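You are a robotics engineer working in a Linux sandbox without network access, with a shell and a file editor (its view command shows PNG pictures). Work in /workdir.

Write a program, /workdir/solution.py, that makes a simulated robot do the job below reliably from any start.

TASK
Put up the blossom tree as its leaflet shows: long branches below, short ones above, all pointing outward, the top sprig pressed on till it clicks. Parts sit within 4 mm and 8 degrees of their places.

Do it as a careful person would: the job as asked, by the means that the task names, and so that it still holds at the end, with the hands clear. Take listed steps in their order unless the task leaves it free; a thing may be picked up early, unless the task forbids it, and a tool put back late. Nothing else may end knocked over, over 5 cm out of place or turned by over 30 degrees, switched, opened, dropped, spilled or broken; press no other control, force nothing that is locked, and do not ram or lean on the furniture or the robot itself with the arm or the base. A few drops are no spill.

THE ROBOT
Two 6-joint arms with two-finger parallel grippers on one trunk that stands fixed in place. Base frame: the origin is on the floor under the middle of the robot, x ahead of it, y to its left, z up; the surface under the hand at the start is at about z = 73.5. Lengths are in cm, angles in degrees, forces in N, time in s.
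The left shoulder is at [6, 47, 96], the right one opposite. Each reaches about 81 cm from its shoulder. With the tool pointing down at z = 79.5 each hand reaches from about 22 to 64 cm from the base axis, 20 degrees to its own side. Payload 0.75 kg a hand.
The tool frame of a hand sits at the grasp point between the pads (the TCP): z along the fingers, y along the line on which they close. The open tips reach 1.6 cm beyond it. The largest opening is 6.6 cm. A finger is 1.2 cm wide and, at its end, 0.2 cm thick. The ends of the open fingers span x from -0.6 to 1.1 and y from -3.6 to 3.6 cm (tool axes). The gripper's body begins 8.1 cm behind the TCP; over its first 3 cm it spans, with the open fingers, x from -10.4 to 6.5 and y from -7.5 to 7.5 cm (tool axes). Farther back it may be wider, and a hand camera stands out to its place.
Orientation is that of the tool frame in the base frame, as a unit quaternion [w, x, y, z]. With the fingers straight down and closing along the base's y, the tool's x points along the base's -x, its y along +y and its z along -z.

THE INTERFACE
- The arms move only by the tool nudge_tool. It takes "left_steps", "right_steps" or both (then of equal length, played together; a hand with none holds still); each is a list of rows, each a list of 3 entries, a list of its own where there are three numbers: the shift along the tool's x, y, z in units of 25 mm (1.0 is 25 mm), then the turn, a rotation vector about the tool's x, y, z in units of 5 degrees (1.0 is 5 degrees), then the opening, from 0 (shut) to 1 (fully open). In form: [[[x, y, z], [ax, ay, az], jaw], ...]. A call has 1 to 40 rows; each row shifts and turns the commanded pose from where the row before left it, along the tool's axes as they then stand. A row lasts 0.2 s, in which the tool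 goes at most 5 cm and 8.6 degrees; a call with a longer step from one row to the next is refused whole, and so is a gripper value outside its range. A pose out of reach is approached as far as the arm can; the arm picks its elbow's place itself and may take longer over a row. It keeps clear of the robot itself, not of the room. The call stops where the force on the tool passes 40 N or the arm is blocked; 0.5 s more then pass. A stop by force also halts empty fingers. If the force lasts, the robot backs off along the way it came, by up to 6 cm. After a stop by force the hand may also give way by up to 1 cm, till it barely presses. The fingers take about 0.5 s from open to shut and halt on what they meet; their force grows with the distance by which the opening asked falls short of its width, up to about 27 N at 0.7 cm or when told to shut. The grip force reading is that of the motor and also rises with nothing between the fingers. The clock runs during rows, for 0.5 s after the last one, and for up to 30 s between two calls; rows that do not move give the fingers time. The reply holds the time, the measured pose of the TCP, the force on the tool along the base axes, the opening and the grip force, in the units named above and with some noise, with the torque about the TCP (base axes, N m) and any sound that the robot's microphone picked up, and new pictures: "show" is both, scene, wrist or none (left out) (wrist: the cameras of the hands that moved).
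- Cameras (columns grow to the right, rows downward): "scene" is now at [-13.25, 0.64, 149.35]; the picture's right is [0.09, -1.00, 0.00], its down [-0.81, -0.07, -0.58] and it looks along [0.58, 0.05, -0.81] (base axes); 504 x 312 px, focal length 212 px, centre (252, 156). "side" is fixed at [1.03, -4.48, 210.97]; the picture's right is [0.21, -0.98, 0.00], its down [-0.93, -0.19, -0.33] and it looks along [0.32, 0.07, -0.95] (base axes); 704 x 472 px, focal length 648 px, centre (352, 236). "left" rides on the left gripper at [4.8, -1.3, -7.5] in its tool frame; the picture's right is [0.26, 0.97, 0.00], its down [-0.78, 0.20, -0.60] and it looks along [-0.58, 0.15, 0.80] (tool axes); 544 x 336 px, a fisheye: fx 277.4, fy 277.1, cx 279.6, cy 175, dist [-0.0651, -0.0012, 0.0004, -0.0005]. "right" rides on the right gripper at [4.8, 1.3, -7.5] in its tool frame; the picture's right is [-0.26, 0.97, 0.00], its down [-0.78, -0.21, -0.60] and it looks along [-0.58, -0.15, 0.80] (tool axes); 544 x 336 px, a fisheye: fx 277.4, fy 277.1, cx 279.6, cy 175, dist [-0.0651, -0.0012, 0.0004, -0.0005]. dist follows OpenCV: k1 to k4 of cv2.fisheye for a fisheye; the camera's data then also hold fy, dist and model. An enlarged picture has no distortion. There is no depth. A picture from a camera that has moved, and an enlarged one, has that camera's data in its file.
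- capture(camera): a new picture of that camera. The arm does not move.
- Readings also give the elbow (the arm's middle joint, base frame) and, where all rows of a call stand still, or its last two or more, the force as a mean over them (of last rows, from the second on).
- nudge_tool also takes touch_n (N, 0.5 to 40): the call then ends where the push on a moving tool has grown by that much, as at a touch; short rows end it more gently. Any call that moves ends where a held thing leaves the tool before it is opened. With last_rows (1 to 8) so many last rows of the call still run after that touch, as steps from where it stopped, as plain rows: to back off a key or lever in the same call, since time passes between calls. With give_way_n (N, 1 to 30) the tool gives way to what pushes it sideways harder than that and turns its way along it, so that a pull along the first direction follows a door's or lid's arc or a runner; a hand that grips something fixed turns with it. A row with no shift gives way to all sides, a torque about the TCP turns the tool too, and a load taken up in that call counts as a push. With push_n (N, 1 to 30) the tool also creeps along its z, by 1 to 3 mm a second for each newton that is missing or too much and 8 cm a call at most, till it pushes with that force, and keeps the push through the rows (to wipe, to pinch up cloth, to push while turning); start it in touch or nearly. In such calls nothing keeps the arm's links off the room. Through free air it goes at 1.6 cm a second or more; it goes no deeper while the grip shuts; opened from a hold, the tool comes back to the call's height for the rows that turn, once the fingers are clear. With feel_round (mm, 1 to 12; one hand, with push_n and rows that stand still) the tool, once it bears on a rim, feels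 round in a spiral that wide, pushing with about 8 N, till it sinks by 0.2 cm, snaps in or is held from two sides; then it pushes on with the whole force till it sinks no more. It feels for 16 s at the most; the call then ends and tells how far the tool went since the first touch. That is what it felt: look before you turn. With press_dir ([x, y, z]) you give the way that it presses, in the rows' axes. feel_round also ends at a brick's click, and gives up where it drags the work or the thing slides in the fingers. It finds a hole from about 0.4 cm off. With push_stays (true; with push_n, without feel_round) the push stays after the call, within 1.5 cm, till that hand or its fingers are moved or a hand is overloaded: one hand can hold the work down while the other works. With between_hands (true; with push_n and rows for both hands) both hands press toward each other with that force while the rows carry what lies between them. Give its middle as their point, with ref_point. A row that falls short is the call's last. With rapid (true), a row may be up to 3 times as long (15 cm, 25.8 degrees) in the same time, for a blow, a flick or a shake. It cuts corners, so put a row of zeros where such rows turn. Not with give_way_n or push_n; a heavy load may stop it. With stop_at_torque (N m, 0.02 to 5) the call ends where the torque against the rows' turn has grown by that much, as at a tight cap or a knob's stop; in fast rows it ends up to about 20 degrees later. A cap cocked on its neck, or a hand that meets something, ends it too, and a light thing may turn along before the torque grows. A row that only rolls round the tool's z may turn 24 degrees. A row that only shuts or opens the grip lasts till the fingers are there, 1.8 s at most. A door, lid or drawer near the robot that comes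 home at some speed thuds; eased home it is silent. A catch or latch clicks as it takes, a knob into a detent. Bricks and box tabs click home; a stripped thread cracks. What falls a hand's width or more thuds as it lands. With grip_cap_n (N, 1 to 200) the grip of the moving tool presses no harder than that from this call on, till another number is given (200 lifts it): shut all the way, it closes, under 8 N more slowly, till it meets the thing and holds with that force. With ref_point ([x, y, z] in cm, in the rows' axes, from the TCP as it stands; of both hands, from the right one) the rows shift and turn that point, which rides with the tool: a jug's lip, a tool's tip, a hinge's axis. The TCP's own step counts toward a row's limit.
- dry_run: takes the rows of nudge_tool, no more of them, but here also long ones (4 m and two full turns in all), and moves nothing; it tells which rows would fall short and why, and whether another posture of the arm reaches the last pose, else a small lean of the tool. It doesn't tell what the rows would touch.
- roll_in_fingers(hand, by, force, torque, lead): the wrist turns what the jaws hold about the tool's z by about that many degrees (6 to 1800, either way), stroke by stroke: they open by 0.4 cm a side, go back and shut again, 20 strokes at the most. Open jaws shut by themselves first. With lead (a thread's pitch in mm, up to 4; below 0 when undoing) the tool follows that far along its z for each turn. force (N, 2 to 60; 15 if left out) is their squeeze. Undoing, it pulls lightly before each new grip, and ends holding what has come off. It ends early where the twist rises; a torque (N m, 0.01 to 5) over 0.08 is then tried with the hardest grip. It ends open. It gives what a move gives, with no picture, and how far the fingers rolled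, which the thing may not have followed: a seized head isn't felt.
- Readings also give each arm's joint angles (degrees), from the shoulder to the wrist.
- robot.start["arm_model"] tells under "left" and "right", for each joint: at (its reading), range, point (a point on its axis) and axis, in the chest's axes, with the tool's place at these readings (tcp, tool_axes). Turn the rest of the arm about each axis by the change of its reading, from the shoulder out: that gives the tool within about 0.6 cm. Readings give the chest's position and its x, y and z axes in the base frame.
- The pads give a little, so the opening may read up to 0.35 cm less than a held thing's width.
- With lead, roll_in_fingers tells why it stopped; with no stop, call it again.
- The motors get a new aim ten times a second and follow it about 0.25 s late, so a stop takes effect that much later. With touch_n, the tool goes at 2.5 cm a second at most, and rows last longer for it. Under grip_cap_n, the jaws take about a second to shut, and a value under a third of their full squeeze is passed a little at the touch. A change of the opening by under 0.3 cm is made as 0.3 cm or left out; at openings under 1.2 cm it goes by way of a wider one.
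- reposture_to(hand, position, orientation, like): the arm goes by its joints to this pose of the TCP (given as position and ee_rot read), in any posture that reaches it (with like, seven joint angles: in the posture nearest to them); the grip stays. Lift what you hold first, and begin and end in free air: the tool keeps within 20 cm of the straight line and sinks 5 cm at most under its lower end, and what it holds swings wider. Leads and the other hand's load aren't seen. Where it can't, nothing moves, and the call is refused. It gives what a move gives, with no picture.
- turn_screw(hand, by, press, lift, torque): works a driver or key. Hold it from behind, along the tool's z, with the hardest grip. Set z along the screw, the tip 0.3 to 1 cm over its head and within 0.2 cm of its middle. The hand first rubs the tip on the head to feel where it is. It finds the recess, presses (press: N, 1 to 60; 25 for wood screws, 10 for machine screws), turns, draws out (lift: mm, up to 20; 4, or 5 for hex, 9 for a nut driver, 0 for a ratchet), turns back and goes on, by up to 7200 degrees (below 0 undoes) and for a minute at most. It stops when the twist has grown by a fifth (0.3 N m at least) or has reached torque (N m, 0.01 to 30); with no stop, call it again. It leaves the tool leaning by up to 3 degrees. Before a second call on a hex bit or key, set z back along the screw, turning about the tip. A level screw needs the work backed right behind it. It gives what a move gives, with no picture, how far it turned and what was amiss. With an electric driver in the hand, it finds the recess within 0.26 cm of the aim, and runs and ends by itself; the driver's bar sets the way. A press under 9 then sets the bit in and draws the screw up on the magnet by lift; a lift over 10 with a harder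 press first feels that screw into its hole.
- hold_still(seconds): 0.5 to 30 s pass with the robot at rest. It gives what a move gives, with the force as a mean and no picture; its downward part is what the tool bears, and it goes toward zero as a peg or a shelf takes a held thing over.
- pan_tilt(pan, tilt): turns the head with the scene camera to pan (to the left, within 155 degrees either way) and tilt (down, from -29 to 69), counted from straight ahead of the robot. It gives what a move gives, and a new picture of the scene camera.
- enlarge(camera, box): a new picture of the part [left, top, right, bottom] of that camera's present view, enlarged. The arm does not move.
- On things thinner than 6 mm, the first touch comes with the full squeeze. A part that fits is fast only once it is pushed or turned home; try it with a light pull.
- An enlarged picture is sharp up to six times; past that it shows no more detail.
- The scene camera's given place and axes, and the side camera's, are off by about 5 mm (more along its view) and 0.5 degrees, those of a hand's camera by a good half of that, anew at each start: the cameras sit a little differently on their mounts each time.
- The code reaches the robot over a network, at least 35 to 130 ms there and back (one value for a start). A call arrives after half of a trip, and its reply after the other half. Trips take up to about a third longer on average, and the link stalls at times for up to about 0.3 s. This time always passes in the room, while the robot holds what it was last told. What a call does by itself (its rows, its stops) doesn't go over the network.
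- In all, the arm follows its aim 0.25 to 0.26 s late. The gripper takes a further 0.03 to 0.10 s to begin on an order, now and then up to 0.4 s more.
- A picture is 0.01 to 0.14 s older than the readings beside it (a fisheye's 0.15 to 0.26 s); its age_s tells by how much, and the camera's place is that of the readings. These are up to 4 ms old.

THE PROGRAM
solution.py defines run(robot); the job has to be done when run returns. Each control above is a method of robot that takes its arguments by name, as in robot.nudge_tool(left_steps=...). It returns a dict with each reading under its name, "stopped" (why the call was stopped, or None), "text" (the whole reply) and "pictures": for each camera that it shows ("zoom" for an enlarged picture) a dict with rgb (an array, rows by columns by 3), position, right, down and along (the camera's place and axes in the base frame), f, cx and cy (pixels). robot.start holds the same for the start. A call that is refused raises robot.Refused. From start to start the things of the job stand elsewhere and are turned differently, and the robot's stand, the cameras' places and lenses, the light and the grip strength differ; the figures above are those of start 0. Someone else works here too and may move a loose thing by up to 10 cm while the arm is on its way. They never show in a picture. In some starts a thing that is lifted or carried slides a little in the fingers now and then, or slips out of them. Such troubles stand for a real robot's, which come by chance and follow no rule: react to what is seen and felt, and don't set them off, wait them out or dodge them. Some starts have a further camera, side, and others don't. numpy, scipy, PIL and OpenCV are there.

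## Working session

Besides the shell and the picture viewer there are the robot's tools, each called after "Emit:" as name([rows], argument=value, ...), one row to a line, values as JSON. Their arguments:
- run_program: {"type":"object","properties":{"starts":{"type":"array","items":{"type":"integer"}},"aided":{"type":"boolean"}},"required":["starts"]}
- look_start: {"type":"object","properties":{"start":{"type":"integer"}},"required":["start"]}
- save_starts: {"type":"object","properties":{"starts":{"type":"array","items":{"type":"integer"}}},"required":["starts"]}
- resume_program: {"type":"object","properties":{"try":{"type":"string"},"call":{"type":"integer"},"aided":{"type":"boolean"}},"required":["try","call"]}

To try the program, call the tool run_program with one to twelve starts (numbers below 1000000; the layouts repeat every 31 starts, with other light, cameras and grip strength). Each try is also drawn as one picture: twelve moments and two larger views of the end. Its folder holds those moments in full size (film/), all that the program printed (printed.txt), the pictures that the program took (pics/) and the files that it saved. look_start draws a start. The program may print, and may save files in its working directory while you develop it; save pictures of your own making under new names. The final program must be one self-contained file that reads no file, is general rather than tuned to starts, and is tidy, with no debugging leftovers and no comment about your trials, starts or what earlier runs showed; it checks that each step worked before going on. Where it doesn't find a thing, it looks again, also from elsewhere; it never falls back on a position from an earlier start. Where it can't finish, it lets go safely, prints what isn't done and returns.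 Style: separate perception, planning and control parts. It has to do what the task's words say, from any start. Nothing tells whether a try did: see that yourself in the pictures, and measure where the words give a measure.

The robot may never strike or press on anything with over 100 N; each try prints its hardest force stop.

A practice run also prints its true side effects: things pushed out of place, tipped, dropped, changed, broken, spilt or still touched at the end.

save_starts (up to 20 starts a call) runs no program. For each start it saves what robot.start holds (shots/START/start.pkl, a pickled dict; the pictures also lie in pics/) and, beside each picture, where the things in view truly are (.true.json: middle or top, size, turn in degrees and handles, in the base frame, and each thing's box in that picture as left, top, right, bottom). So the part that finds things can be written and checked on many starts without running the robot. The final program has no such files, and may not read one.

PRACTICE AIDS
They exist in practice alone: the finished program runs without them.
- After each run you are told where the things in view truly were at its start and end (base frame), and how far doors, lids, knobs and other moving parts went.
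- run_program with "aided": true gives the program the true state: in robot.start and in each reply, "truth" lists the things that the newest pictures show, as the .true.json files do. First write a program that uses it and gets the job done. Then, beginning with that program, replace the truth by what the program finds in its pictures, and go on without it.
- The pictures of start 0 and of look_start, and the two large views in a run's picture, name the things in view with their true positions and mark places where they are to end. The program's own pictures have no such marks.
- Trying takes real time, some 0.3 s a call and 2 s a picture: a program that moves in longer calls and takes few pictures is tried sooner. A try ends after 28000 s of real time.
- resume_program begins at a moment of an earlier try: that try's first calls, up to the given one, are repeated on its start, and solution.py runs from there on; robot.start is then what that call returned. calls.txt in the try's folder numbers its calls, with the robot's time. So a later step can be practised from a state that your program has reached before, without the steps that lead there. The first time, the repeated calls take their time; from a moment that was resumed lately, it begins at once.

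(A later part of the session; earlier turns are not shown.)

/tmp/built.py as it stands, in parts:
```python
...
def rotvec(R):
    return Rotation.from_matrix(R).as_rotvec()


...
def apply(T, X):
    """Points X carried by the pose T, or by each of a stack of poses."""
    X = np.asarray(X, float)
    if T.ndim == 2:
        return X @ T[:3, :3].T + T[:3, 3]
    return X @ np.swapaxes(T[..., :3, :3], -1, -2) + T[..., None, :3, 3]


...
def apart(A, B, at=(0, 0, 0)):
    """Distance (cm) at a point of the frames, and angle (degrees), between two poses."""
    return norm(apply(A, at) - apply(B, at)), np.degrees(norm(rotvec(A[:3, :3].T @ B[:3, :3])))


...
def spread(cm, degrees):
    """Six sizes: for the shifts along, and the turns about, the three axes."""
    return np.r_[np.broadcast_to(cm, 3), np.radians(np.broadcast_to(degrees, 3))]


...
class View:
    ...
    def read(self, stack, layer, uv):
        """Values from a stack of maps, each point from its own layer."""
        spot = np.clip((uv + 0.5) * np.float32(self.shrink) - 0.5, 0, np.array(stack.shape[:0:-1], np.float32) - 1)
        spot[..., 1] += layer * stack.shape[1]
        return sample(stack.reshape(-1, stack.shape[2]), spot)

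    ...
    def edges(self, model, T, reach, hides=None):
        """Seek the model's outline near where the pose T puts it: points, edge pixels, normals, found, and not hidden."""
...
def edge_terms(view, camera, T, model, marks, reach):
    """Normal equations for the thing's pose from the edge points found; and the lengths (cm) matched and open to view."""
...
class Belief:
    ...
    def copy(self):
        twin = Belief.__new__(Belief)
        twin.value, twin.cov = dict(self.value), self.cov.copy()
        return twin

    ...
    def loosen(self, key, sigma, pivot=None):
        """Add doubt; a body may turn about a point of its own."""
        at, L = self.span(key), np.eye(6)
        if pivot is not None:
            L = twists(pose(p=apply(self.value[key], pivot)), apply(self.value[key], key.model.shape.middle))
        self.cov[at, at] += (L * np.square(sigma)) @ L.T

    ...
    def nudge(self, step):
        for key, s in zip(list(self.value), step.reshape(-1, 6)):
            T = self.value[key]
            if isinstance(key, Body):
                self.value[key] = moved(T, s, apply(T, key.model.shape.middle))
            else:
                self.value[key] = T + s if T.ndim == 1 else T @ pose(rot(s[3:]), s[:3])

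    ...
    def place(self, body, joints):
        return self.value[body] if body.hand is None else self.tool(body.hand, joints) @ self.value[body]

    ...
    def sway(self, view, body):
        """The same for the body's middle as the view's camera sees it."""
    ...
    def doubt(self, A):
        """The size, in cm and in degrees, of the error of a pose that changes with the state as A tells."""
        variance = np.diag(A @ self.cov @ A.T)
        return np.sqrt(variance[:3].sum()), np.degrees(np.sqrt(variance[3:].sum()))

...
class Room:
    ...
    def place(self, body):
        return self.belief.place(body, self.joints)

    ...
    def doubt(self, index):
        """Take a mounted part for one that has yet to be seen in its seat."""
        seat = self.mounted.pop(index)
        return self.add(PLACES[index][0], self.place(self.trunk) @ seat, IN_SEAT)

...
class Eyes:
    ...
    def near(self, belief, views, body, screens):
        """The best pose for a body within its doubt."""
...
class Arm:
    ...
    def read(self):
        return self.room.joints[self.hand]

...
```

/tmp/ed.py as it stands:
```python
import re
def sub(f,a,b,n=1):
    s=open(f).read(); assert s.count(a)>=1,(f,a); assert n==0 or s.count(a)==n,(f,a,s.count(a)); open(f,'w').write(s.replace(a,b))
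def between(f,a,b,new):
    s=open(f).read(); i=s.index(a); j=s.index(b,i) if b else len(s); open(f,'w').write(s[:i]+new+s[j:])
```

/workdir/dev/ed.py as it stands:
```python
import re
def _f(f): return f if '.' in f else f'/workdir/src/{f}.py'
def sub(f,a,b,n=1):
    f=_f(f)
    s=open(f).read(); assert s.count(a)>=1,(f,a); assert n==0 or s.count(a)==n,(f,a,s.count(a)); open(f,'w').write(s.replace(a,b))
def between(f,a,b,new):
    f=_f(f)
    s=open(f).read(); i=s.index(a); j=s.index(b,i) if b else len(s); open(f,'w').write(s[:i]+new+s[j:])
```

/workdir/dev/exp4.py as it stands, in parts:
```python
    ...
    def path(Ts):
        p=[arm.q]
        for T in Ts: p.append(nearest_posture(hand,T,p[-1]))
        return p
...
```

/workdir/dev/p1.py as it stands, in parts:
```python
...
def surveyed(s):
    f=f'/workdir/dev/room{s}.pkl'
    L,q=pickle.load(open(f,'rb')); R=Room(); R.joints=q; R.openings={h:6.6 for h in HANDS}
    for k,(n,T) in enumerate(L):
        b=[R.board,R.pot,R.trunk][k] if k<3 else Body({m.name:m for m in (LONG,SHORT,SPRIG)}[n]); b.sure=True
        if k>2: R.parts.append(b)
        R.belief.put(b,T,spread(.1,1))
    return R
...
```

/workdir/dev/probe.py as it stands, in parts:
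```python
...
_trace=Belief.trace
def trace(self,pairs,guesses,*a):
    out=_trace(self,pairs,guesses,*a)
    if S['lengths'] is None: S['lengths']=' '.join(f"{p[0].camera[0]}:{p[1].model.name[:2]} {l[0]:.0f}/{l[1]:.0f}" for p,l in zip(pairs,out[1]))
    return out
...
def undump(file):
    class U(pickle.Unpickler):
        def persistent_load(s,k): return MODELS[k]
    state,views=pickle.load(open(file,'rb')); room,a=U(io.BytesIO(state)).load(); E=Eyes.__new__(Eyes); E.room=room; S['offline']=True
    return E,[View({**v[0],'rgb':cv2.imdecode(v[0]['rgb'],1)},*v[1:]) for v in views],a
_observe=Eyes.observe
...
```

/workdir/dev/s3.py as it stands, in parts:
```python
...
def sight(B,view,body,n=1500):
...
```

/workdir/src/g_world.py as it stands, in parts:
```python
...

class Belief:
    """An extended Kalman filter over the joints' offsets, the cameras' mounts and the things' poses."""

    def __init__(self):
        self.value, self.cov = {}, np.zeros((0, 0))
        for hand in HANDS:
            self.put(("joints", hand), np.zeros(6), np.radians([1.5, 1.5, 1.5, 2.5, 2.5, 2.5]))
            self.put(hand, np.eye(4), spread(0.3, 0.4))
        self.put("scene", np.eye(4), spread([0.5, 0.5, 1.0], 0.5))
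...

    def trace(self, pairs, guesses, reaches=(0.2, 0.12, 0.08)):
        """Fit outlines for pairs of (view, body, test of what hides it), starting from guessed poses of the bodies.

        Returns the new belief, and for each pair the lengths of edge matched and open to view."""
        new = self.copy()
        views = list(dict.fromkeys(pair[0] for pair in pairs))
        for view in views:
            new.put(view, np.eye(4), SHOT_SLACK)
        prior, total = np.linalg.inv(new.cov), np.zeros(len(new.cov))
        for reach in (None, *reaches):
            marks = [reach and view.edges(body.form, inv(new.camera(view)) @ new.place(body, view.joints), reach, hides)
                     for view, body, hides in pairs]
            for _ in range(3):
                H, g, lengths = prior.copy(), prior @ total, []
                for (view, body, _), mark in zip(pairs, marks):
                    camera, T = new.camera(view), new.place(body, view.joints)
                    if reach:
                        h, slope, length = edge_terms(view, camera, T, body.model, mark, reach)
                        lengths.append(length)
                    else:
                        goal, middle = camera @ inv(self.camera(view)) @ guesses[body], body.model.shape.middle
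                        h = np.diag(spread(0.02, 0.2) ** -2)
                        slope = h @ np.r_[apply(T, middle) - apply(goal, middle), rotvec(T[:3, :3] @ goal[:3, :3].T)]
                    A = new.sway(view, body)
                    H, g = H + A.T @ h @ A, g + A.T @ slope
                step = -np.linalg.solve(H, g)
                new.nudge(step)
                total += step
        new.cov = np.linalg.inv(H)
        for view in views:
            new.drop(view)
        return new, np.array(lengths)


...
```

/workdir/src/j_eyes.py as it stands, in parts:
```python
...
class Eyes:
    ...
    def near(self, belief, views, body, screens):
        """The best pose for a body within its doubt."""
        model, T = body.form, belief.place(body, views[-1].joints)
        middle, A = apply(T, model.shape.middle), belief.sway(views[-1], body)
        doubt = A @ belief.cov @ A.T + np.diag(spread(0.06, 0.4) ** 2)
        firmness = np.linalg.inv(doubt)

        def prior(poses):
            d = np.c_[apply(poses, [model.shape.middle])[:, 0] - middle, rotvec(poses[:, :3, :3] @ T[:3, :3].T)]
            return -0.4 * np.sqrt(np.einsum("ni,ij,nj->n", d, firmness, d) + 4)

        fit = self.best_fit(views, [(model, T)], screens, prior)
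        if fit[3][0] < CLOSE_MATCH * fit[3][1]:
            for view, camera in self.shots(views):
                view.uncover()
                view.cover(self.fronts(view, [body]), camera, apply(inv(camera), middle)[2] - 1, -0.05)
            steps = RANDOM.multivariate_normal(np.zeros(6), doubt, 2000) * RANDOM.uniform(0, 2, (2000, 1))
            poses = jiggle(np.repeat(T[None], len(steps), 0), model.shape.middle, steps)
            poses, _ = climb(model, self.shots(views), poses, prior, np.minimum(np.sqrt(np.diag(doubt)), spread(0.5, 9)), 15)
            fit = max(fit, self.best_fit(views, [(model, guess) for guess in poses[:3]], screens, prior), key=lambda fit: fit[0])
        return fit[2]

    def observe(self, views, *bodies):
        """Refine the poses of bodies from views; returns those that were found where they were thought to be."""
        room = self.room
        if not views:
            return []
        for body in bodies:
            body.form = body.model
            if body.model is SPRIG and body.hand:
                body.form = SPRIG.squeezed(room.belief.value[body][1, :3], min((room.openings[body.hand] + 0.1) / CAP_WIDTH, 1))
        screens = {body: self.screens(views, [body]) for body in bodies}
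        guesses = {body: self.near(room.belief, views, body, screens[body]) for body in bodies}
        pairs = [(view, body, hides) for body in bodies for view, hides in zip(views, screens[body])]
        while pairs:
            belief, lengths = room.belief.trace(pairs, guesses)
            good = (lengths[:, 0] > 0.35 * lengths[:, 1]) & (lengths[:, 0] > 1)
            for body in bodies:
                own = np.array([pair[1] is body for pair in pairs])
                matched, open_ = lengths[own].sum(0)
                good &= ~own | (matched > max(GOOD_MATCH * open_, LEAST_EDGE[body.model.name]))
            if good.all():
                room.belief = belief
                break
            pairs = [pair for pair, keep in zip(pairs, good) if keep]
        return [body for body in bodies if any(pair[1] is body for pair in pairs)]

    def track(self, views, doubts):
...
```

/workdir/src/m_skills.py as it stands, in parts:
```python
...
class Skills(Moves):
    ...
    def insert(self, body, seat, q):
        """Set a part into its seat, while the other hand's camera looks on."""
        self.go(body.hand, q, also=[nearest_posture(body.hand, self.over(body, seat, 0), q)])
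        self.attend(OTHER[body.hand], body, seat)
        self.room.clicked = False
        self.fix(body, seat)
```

```bash
cd /workdir && cat > /tmp/e.py <<'E'
import sys; sys.path.insert(0,'/workdir/dev')
from ed import sub
sub('g_world','''    def trace(self, pairs, guesses, reaches=(0.2, 0.12, 0.08)):
        """Fit outlines for pairs of (view, body, test of what hides it), starting from guessed poses of the bodies.

        Returns the new belief, and for each pair the lengths of edge matched and open to view."""
        new = self.copy()
        views = list(dict.fromkeys(pair[0] for pair in pairs))
        for view in views:
            new.put(view, np.eye(4), SHOT_SLACK)
        prior, total = np.linalg.inv(new.cov), np.zeros(len(new.cov))
        for reach in (None, *reaches):
            marks = [reach and view.edges(body.form, inv(new.camera(view)) @ new.place(body, view.joints), reach, hides)
                     for view, body, hides in pairs]
            for _ in range(3):
                H, g, lengths = prior.copy(), prior @ total, []
                for (view, body, _), mark in zip(pairs, marks):
                    camera, T = new.camera(view), new.place(body, view.joints)
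                    if reach:
                        h, slope, length = edge_terms(view, camera, T, body.model, mark, reach)
                        lengths.append(length)
                    else:
                        goal, middle = camera @ inv(self.camera(view)) @ guesses[body], body.model.shape.middle
                        h = np.diag(spread(0.02, 0.2) ** -2)
                        slope = h @ np.r_[apply(T, middle) - apply(goal, middle), rotvec(T[:3, :3] @ goal[:3, :3].T)]
                    A = new.sway(view, body)
                    H, g = H + A.T @ h @ A, g + A.T @ slope
                step = -np.linalg.solve(H, g)
                new.nudge(step)
                total += step
        new.cov = np.linalg.inv(H)
''','''    def trace(self, sights, reaches=(0.2, 0.12, 0.08)):
        """Fit the outlines of sights; returns the new belief, and for each sight the lengths of edge matched and open to view."""
        new = self.copy()
        views = list(dict.fromkeys(sight.view for sight in sights))
        for view in views:
            new.put(view, np.eye(4), SHOT_SLACK)
        prior, total = np.linalg.inv(new.cov), np.zeros(len(new.cov))
        for reach in (None, *reaches):
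            marks = [view.edges(body.form, inv(new.camera(view)) @ (new.place(body, view.joints) if reach else guess), reach or 0.1, hides)
                     for view, body, hides, guess in sights]
            for _ in range(3 if reach else 4):
                H, g, lengths = prior.copy(), prior @ total, []
                for (view, body, _, _), mark in zip(sights, marks):
                    h, slope, length = edge_terms(view, new.camera(view), new.place(body, view.joints), body.model, mark, reach or np.inf)
                    A = new.sway(view, body)
                    H, g, lengths = H + A.T @ h @ A, g + A.T @ slope, lengths + [length]
                step = -np.linalg.solve(H, g)
                new.nudge(step)
                total += step
        new.cov = np.linalg.inv(H)
''')
sub('g_world','''class Belief:''','''class Sight(NamedTuple):
    """A body in a view, the test of what hides it there, and the pose in which the view seems to show it."""
    view: View
    body: Body
    hides: object
    guess: np.ndarray


class Belief:''')
sub('j_eyes','''        """The best pose for a body within its doubt."""''','''        """The best fit for a body within its doubt: the pose, and the lengths of edge matched and open to view."""''')
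sub('j_eyes','''        return fit[2]

    def observe(''','''        return fit[2:]

    def reconcile(self, belief, sights):
        """Fit the belief to those of the sights that agree: the length of edge that they match, the belief, and these sights."""
        while sights:
            fitted, lengths = belief.trace(sights)
            good = (lengths[:, 0] > 0.35 * lengths[:, 1]) & (lengths[:, 0] > 1)
            for body in {sight.body for sight in sights}:
                own = np.array([sight.body is body for sight in sights])
                matched, open_ = lengths[own].sum(0)
                good &= ~own | (matched > max(GOOD_MATCH * open_, LEAST_EDGE[body.model.name]))
            if good.all():
                return lengths, fitted, sights
            sights = [sight for sight, keep in zip(sights, good) if keep]
        return np.zeros((0, 2)), belief, []

    def observe(''')
sub('j_eyes','''        screens = {body: self.screens(views, [body]) for body in bodies}
        guesses = {body: self.near(room.belief, views, body, screens[body]) for body in bodies}
        pairs = [(view, body, hides) for body in bodies for view, hides in zip(views, screens[body])]
        while pairs:
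            belief, lengths = room.belief.trace(pairs, guesses)
            good = (lengths[:, 0] > 0.35 * lengths[:, 1]) & (lengths[:, 0] > 1)
            for body in bodies:
                own = np.array([pair[1] is body for pair in pairs])
                matched, open_ = lengths[own].sum(0)
                good &= ~own | (matched > max(GOOD_MATCH * open_, LEAST_EDGE[body.model.name]))
            if good.all():
                room.belief = belief
                break
            pairs = [pair for pair, keep in zip(pairs, good) if keep]
        return [body for body in bodies if any(pair[1] is body for pair in pairs)]
''','''        sights, open_ = [], 0
        for body in bodies:
            screens = self.screens(views, [body])
            guess, lengths = self.near(room.belief, views, body, screens)
            sights, open_ = sights + [Sight(view, body, hides, guess) for view, hides in zip(views, screens)], open_ + lengths[1] * len(views)
        fit = self.reconcile(room.belief, sights)
        self.first = fit
        self.second = None
        if len(views) > 1:
            loose = room.belief.copy()
            for hand in HANDS:
                loose.loosen(("joints", hand), np.full(6, np.radians(0.3)))
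            singly = [(sight, *self.near(loose, [sight.view], sight.body, [sight.hides])) for sight in sights]
            self.singly = singly
            self.second = self.reconcile(loose, [sight._replace(guess=guess) for sight, guess, lengths in singly if lengths[0] > GOOD_MATCH * lengths[1]])
            if self.second[0][:, 0].sum() > 1.1 * fit[0][:, 0].sum():
                fit = self.second
        self.open_ = open_
        room.belief = fit[1]
        return [body for body in bodies if any(sight.body is body for sight in fit[2])]
''')
E
dev/py /tmp/e.py; grep -n "\.trace(\|\.near(" src/*.py dev/probe.py
cat > /tmp/e.py <<'E'
s=open('/workdir/dev/probe.py').read()
s=s.replace('''def trace(self,pairs,guesses,*a):
    out=_trace(self,pairs,guesses,*a)''','''def trace(self,pairs,*a):
    out=_trace(self,pairs,*a)''')
open('/workdir/dev/probe.py','w').write(s)
E
dev/py /tmp/e.py
cat > dev/d11.py <<'E'
import sys,glob,time,os
from p1 import *
import probe
from probe import undump,draw
def txt(fit): return ' '.join(f"{s.view.camera[0]}:{s.body.model.name[:2]} {l[0]:.0f}/{l[1]:.0f}" for s,l in zip(fit[2],fit[0]))
files=sorted(sum((glob.glob(f'runs/{p}*/dump/*lost*') for p in sys.argv[1:]),[]))
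for f in files:
    try: E,views,bodies=undump(f)
    except Exception as e: continue
    if len(views)<2: continue
    R=E.room; t=time.time(); before=R.belief; out=probe._observe(E,views,*bodies)
    rel=lambda B: inv(B.place(bodies[-1],R.joints))@B.place(bodies[0],R.joints)
    print(f[5:].replace('/dump/',' ')[:-9],f'{time.time()-t:.1f}s',f'{E.open_:.0f}','| 1:',txt(E.first),'| 2:',txt(E.second),'|','2' if R.belief is E.second[1] else '1',len(out),len(bodies),'%.2f %.1f'%apart(rel(before),rel(R.belief)),flush=True)
E
dev/py dev/d11.py 057 052 056 050 049 048 042
```

```text
src/j_eyes.py:121:            fitted, lengths = belief.trace(sights)
src/j_eyes.py:144:            guess, lengths = self.near(room.belief, views, body, screens)
src/j_eyes.py:153:            singly = [(sight, *self.near(loose, [sight.view], sight.body, [sight.hides])) for sight in sights]
src/j_eyes.py:210:            T = belief.trace([(view, board, None)], {board: T}, (1, 0.6, 0.3))[0].value[board]
src/j_eyes.py:211:            fits = [belief.trace([(view, board, None)], {board: T @ shift(x)}, (0.3, 0.2, 0.15)) for x in (-0.9, -0.45, 0, 0.45)]
042_start51 0087 1.8s 409 | 1: l:po 75/88 s:po 92/100 | 2: l:tr 21/48 r:tr 73/80 s:tr 48/63 l:po 56/89 r:po 26/36 s:po 93/100 | 2 2 2 0.03 0.4
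042_start51 0103 1.2s 453 | 1: l:tr 75/88 r:tr 77/85 s:tr 44/60 l:po 50/74 r:po 27/37 s:po 92/99 | 2: l:tr 76/88 r:tr 77/86 s:tr 44/60 r:po 27/37 s:po 92/99 | 1 2 2 0.19 0.8
042_start51 0109 0.5s 209 | 1:  | 2: r:po 23/38 s:po 87/93 | 2 1 1 0.00 0.0
042_start51 0677 1.3s 187 | 1: l:sp 6/6 r:sp 4/6 s:sp 4/6 l:tr 63/82 r:tr 28/42 s:tr 34/46 | 2: l:sp 6/6 l:tr 63/83 s:tr 34/46 | 1 2 2 0.09 1.7
042_start52 0088 1.1s 308 | 1: l:tr 58/76 r:tr 18/47 | 2: r:tr 43/52 l:po 84/108 r:po 27/31 s:po 43/44 | 2 2 2 0.28 0.8
042_start52 0092 1.2s 284 | 1: l:tr 48/63 r:tr 38/48 l:po 49/101 r:po 24/30 s:po 45/45 | 2: r:tr 41/53 l:po 89/101 r:po 26/31 s:po 45/45 | 1 2 2 0.60 1.2
042_start52 0096 1.1s 244 | 1: l:po 83/92 r:po 26/31 s:po 39/40 | 2: r:tr 43/54 l:po 85/91 r:po 27/30 s:po 39/40 | 2 2 2 0.04 0.3
042_start52 0117 1.0s 263 | 1: l:po 72/74 r:po 24/30 s:po 41/43 | 2: r:tr 44/55 l:po 72/74 r:po 25/30 s:po 42/42 | 2 2 2 0.16 0.3
042_start52 0224 0.5s 14 | 1:  | 2:  | 1 0 1 0.00 0.0
042_start53 0056 0.8s 256 | 1:  | 2: l:tr 124/143 l:tr 87/115 | 2 1 1 0.00 0.0
042_start53 0100 0.9s 215 | 1:  | 2:  | 1 0 1 0.00 0.0
042_start53 0336 0.3s 4 | 1:  | 2:  | 1 0 1 0.00 0.0
042_start57 0324 0.1s 4 | 1:  | 2:  | 1 0 1 0.00 0.0
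042_start57 0327 0.1s 4 | 1:  | 2:  | 1 0 1 0.00 0.0
042_start58 0096 1.2s 416 | 1: r:tr 33/56 s:tr 79/98 | 2: l:tr 22/39 r:tr 55/60 s:tr 79/97 s:po 111/117 | 2 2 2 0.75 1.7
042_start60 0089 1.5s 477 | 1: l:po 99/104 s:po 109/116 | 2: r:tr 83/92 s:tr 47/62 r:po 30/43 s:po 108/116 | 2 2 2 0.70 0.5
042_start60 0093 1.6s 457 | 1:  | 2: l:tr 32/50 r:tr 85/93 s:tr 40/63 r:po 17/44 s:po 89/97 | 2 2 2 0.64 0.7
042_start60 0098 1.4s 439 | 1: l:po 51/78 s:po 112/120 | 2: r:tr 83/92 s:tr 46/63 l:po 68/80 s:po 112/120 | 2 2 2 0.52 0.7
042_start60 0114 0.7s 105 | 1: r:tr 88/103 | 2: r:tr 87/103 | 1 1 1 0.00 0.0
042_start60 0236 1.3s 252 | 1: l:lo 9/9 s:lo 14/15 | 2: l:lo 9/9 r:lo 9/12 s:lo 14/15 l:tr 66/71 r:tr 52/53 s:tr 81/92 | 2 2 2 0.09 0.9
042_start60 0430 0.3s 5 | 1:  | 2:  | 1 0 1 0.00 0.0
042_start61 0257 1.3s 243 | 1: l:lo 6/17 r:lo 12/15 s:lo 16/18 l:tr 28/51 r:tr 48/55 s:tr 73/87 | 2: l:lo 14/16 r:lo 12/15 s:lo 16/18 l:tr 44/49 r:tr 48/55 s:tr 73/87 | 2 2 2 0.36 0.8
042_start61 0286 1.4s 187 | 1: l:tr 25/45 r:tr 73/78 | 2: l:lo 10/12 r:lo 6/7 l:tr 35/44 r:tr 73/78 s:tr 24/31 | 2 2 2 0.34 3.0
048_start69 0440 1.3s 174 | 1: l:sh 8/12 r:sh 13/15 s:sh 1/1 | 2: l:sh 13/13 r:sh 13/15 s:sh 1/1 l:tr 59/75 r:tr 51/67 | 2 2 2 0.30 0.2
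048_start91 0313 0.2s 6 | 1:  | 2:  | 1 0 1 0.00 0.0
049_start126 0115 1.0s 306 | 1: l:tr 40/57 s:tr 108/126 | 2: s:tr 108/126 s:po 40/52 | 1 1 2 0.04 0.2
049_start78 0133 1.0s 186 | 1: r:po 32/55 s:po 11/18 | 2: s:tr 21/30 r:po 31/55 | 2 2 2 0.20 1.3
050_start115 0086 1.3s 379 | 1: l:po 11/28 r:po 75/94 s:po 88/94 | 2: s:tr 50/55 l:po 21/27 r:po 75/94 s:po 88/94 | 2 2 2 4.47 19.5
050_start115 0302 1.7s 126 | 1: l:tr 16/17 r:tr 42/61 s:tr 16/23 | 2: l:tr 16/17 r:tr 42/61 s:tr 16/23 | 1 1 2 0.06 0.5
050_start115 0317 0.2s 4 | 1:  | 2:  | 1 0 1 0.00 0.0
050_start190 0153 0.9s 75 | 1: r:tr 21/24 s:tr 36/40 | 2: r:tr 21/24 s:tr 36/40 | 1 1 2 0.15 0.2
050_start190 0155 0.8s 73 | 1: r:tr 21/25 s:tr 35/39 | 2: r:tr 20/25 s:tr 35/39 | 1 1 2 0.03 0.0
050_start190 0584 1.1s 78 | 1: r:sp 7/10 l:tr 8/19 r:tr 35/46 | 2: r:sp 7/9 s:sp 2/2 r:tr 35/46 | 1 2 2 0.06 0.5
050_start190 0588 1.1s 71 | 1: l:tr 9/19 r:tr 29/38 | 2: s:sp 3/3 | 1 1 2 0.05 0.1
050_start198 0578 1.5s 108 | 1: l:tr 29/39 r:tr 34/56 | 2: l:sp 5/8 r:sp 7/8 l:tr 29/39 | 1 1 2 0.07 0.2
050_start50 0552 0.3s 17 | 1:  | 2: l:sh 4/9 r:sh 7/10 | 2 1 1 0.00 0.0
050_start85 0142 0.8s 301 | 1: l:tr 49/60 s:tr 56/79 | 2: l:tr 49/60 s:tr 55/79 l:po 77/89 s:po 64/74 | 2 2 2 0.02 1.0
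050_start88 0119 1.6s 151 | 1: l:tr 29/58 r:tr 29/33 s:tr 17/21 | 2: r:tr 29/34 s:tr 17/21 | 1 1 2 0.43 1.7
050_start88 0123 1.9s 210 | 1: l:tr 29/58 r:tr 84/90 s:tr 18/20 | 2: r:tr 84/90 s:tr 17/20 | 1 1 2 0.52 2.3
050_start89 0263 0.4s 20 | 1:  | 2: l:lo 19/19 | 2 1 1 0.00 0.0
050_start89 0437 0.1s 3 | 1:  | 2:  | 1 0 1 0.00 0.0
050_start89 0508 0.1s 2 | 1:  | 2:  | 1 0 1 0.00 0.0
050_start92 0123 0.3s 19 | 1:  | 2: s:lo 6/8 | 2 1 1 0.00 0.0
052_start340 0332 1.5s 236 | 1: l:lo 15/17 r:lo 7/12 | 2: l:lo 15/17 s:lo 15/16 r:tr 49/58 s:tr 67/83 | 2 2 2 0.77 1.4
052_start340 0336 1.6s 240 | 1: r:tr 47/57 s:tr 69/83 | 2: l:lo 16/18 s:lo 14/17 r:tr 47/57 s:tr 69/83 | 2 2 2 0.72 1.0
052_start340 0340 1.5s 237 | 1: r:tr 49/51 s:tr 67/83 | 2: l:lo 15/17 r:lo 14/15 s:lo 14/16 l:tr 42/51 r:tr 49/51 s:tr 67/83 | 2 2 2 0.65 1.0
056_start129 0986 0.2s 4 | 1:  | 2:  | 1 0 1 0.00 0.0
056_start340 0964 1.7s 167 | 1: r:tr 55/75 s:tr 4/5 | 2: l:sh 11/12 r:sh 10/12 l:tr 49/56 r:tr 55/75 s:tr 4/5 | 2 2 2 0.05 0.9
056_start340 1156 1.2s 100 | 1: l:sp 6/6 r:sp 6/6 l:tr 27/30 r:tr 31/55 s:tr 2/2 | 2: l:sp 6/6 r:sp 6/6 l:tr 27/30 r:tr 32/54 s:tr 2/2 | 1 2 2 0.13 0.5
056_start76 0532 0.3s 6 | 1:  | 2:  | 1 0 1 0.00 0.0
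056_start92 0110 1.7s 474 | 1: r:tr 90/98 s:tr 71/90 l:po 27/68 r:po 27/42 s:po 103/122 | 2: l:tr 47/65 r:tr 90/98 s:tr 71/90 l:po 65/67 r:po 29/42 s:po 103/122 | 2 2 2 0.37 0.4
056_start92 0872 1.5s 214 | 1: r:tr 69/90 s:tr 21/26 | 2: l:sh 13/14 r:sh 13/14 l:tr 40/56 r:tr 69/90 s:tr 21/26 | 2 2 2 0.13 0.1
057_start405 0088 1.5s 404 | 1: r:po 83/96 s:po 55/96 | 2: l:tr 85/97 r:tr 49/70 s:tr 25/33 r:po 82/96 s:po 86/99 | 2 2 2 0.88 1.0
057_start405 0092 1.5s 371 | 1: r:po 66/72 s:po 83/98 | 2: l:tr 86/97 r:po 66/72 s:po 83/98 | 2 2 2 0.05 0.2
057_start405 0109 1.8s 300 | 1: r:po 60/67 s:po 29/38 | 2: r:po 60/67 s:po 28/38 | 1 1 2 0.01 0.0
057_start405 0113 2.1s 309 | 1: r:po 60/67 s:po 28/38 | 2: s:tr 20/29 r:po 60/67 s:po 28/38 | 2 2 2 0.99 3.8
057_start405 0117 2.1s 306 | 1: r:po 60/67 s:po 28/38 | 2: r:po 60/67 s:po 28/38 | 1 1 2 0.01 0.0
057_start406 0106 1.6s 533 | 1: l:tr 91/101 r:tr 28/72 s:tr 78/100 | 2: l:tr 91/101 r:tr 49/74 s:tr 78/101 s:po 107/120 | 2 2 2 0.74 0.9
057_start406 0114 1.8s 520 | 1: l:tr 94/102 s:tr 81/100 r:po 81/102 s:po 56/119 | 2: l:tr 94/102 s:tr 80/100 r:po 81/101 | 1 2 2 0.29 0.5
057_start406 0118 1.4s 491 | 1: l:tr 93/101 s:tr 81/100 | 2: l:tr 93/101 s:tr 80/100 r:po 81/90 s:po 104/116 | 2 2 2 0.29 0.3
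057_start406 0122 1.5s 510 | 1: l:tr 92/100 r:tr 16/33 s:tr 79/101 | 2: l:tr 91/100 s:tr 80/101 s:po 108/121 | 2 2 2 0.32 0.4
057_start406 0127 1.6s 421 | 1: l:tr 94/102 s:tr 80/97 | 2: l:tr 93/102 s:tr 80/97 r:po 46/71 s:po 33/47 | 2 2 2 0.73 0.6
057_start406 0131 1.5s 421 | 1: l:tr 92/100 s:tr 79/95 | 2: l:tr 92/100 s:tr 78/94 l:po 38/64 s:po 37/46 | 2 2 2 0.30 0.9
057_start407 0193 0.2s 7 | 1:  | 2:  | 1 0 1 0.00 0.0
057_start407 0506 0.3s 18 | 1:  | 2:  | 1 0 1 0.00 0.0
057_start407 0640 0.9s 79 | 1: r:sp 5/7 | 2: r:sp 5/7 | 1 1 2 0.72 9.6
057_start407 0642 0.8s 70 | 1: r:sp 5/7 | 2: r:sp 5/7 | 1 1 2 0.15 1.5
057_start407 0646 0.8s 55 | 1: r:tr 29/50 | 2: r:tr 30/50 | 1 1 2 0.13 0.5
057_start407 0656 0.8s 53 | 1: r:tr 28/45 | 2: r:tr 28/45 | 1 1 2 0.04 0.0
057_start407 0659 0.7s 56 | 1: r:sp 6/8 s:sp 2/2 | 2:  | 1 1 2 0.03 1.6
057_start407 0661 0.9s 58 | 1: r:sp 5/8 s:sp 2/2 | 2: r:sp 5/7 | 1 1 2 0.04 1.0
057_start407 0663 0.9s 60 | 1: r:sp 5/7 s:sp 1/2 | 2: r:sp 5/7 s:sp 1/2 | 1 1 2 0.03 0.5
057_start407 0665 0.9s 56 | 1: r:sp 5/8 s:sp 1/2 | 2: r:sp 5/7 | 1 1 2 0.03 0.8
057_start407 0668 0.8s 56 | 1: r:sp 5/8 s:sp 2/2 | 2: r:sp 5/8 s:sp 2/2 r:tr 28/43 | 2 2 2 0.10 1.4
057_start407 0684 0.2s 8 | 1:  | 2:  | 1 0 1 0.00 0.0
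057_start407 0711 0.8s 98 | 1: r:sp 5/5 s:sp 5/6 r:tr 16/42 s:tr 31/42 | 2: r:sp 5/5 s:sp 5/6 r:tr 23/41 s:tr 30/42 | 2 2 2 0.12 1.2
057_start409 0172 1.6s 200 | 1: l:tr 48/60 r:tr 66/83 s:tr 19/26 | 2: l:tr 48/60 r:tr 66/83 s:tr 19/26 | 1 1 2 0.12 0.1
057_start409 0176 1.5s 177 | 1: l:tr 48/60 r:tr 57/61 s:tr 19/27 | 2: l:tr 48/60 r:tr 57/61 s:tr 19/27 | 1 1 2 0.02 0.0
057_start409 0182 1.6s 192 | 1: l:tr 47/59 r:tr 66/78 s:tr 18/23 | 2: l:tr 48/59 r:tr 65/78 s:tr 18/23 | 1 1 2 0.03 0.2
```

```bash
cd /workdir && ls && diff -r backup/src_v12 src | head -300
```

```text
backup
dev
log.txt
pics
runs
shots
solution.py
src
start0
Binary files backup/src_v12/__pycache__/m_skills.cpython-313.pyc and src/__pycache__/m_skills.cpython-313.pyc differ
diff -r backup/src_v12/g_world.py src/g_world.py
29a30,37
> class Sight(NamedTuple):
>     """A body in a view, the test of what hides it there, and the pose in which the view seems to show it."""
>     view: View
>     body: Body
>     hides: object
>     guess: np.ndarray
> 
> 
131,134c139,140
<     def trace(self, pairs, guesses, reaches=(0.2, 0.12, 0.08)):
<         """Fit outlines for pairs of (view, body, test of what hides it), starting from guessed poses of the bodies.
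< 
<         Returns the new belief, and for each pair the lengths of edge matched and open to view."""
---
>     def trace(self, sights, reaches=(0.2, 0.12, 0.08)):
>         """Fit the outlines of sights; returns the new belief, and for each sight the lengths of edge matched and open to view."""
136c142
<         views = list(dict.fromkeys(pair[0] for pair in pairs))
---
>         views = list(dict.fromkeys(sight.view for sight in sights))
141,143c147,149
<             marks = [reach and view.edges(body.form, inv(new.camera(view)) @ new.place(body, view.joints), reach, hides)
<                      for view, body, hides in pairs]
<             for _ in range(3):
---
>             marks = [view.edges(body.form, inv(new.camera(view)) @ (new.place(body, view.joints) if reach else guess), reach or 0.1, hides)
>                      for view, body, hides, guess in sights]
>             for _ in range(3 if reach else 4):
145,153c151,152
<                 for (view, body, _), mark in zip(pairs, marks):
<                     camera, T = new.camera(view), new.place(body, view.joints)
<                     if reach:
<                         h, slope, length = edge_terms(view, camera, T, body.model, mark, reach)
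<                         lengths.append(length)
<                     else:
<                         goal, middle = camera @ inv(self.camera(view)) @ guesses[body], body.model.shape.middle
<                         h = np.diag(spread(0.02, 0.2) ** -2)
<                         slope = h @ np.r_[apply(T, middle) - apply(goal, middle), rotvec(T[:3, :3] @ goal[:3, :3].T)]
---
>                 for (view, body, _, _), mark in zip(sights, marks):
>                     h, slope, length = edge_terms(view, new.camera(view), new.place(body, view.joints), body.model, mark, reach or np.inf)
155c154
<                     H, g = H + A.T @ h @ A, g + A.T @ slope
---
>                     H, g, lengths = H + A.T @ h @ A, g + A.T @ slope, lengths + [length]
diff -r backup/src_v12/j_eyes.py src/j_eyes.py
97c97
<         """The best pose for a body within its doubt."""
---
>         """The best fit for a body within its doubt: the pose, and the lengths of edge matched and open to view."""
116c116,130
<         return fit[2]
---
>         return fit[2:]
> 
>     def reconcile(self, belief, sights):
>         """Fit the belief to those of the sights that agree: the length of edge that they match, the belief, and these sights."""
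>         while sights:
>             fitted, lengths = belief.trace(sights)
>             good = (lengths[:, 0] > 0.35 * lengths[:, 1]) & (lengths[:, 0] > 1)
>             for body in {sight.body for sight in sights}:
>                 own = np.array([sight.body is body for sight in sights])
>                 matched, open_ = lengths[own].sum(0)
>                 good &= ~own | (matched > max(GOOD_MATCH * open_, LEAST_EDGE[body.model.name]))
>             if good.all():
>                 return lengths, fitted, sights
>             sights = [sight for sight, keep in zip(sights, good) if keep]
>         return np.zeros((0, 2)), belief, []
127,141c141,160
<         screens = {body: self.screens(views, [body]) for body in bodies}
<         guesses = {body: self.near(room.belief, views, body, screens[body]) for body in bodies}
<         pairs = [(view, body, hides) for body in bodies for view, hides in zip(views, screens[body])]
<         while pairs:
<             belief, lengths = room.belief.trace(pairs, guesses)
<             good = (lengths[:, 0] > 0.35 * lengths[:, 1]) & (lengths[:, 0] > 1)
<             for body in bodies:
<                 own = np.array([pair[1] is body for pair in pairs])
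<                 matched, open_ = lengths[own].sum(0)
<                 good &= ~own | (matched > max(GOOD_MATCH * open_, LEAST_EDGE[body.model.name]))
<             if good.all():
<                 room.belief = belief
<                 break
<             pairs = [pair for pair, keep in zip(pairs, good) if keep]
<         return [body for body in bodies if any(pair[1] is body for pair in pairs)]
---
>         sights, open_ = [], 0
>         for body in bodies:
>             screens = self.screens(views, [body])
>             guess, lengths = self.near(room.belief, views, body, screens)
>             sights, open_ = sights + [Sight(view, body, hides, guess) for view, hides in zip(views, screens)], open_ + lengths[1] * len(views)
>         fit = self.reconcile(room.belief, sights)
>         self.first = fit
>         self.second = None
>         if len(views) > 1:
>             loose = room.belief.copy()
>             for hand in HANDS:
>                 loose.loosen(("joints", hand), np.full(6, np.radians(0.3)))
>             singly = [(sight, *self.near(loose, [sight.view], sight.body, [sight.hides])) for sight in sights]
>             self.singly = singly
>             self.second = self.reconcile(loose, [sight._replace(guess=guess) for sight, guess, lengths in singly if lengths[0] > GOOD_MATCH * lengths[1]])
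>             if self.second[0][:, 0].sum() > 1.1 * fit[0][:, 0].sum():
>                 fit = self.second
>         self.open_ = open_
>         room.belief = fit[1]
>         return [body for body in bodies if any(sight.body is body for sight in fit[2])]
```

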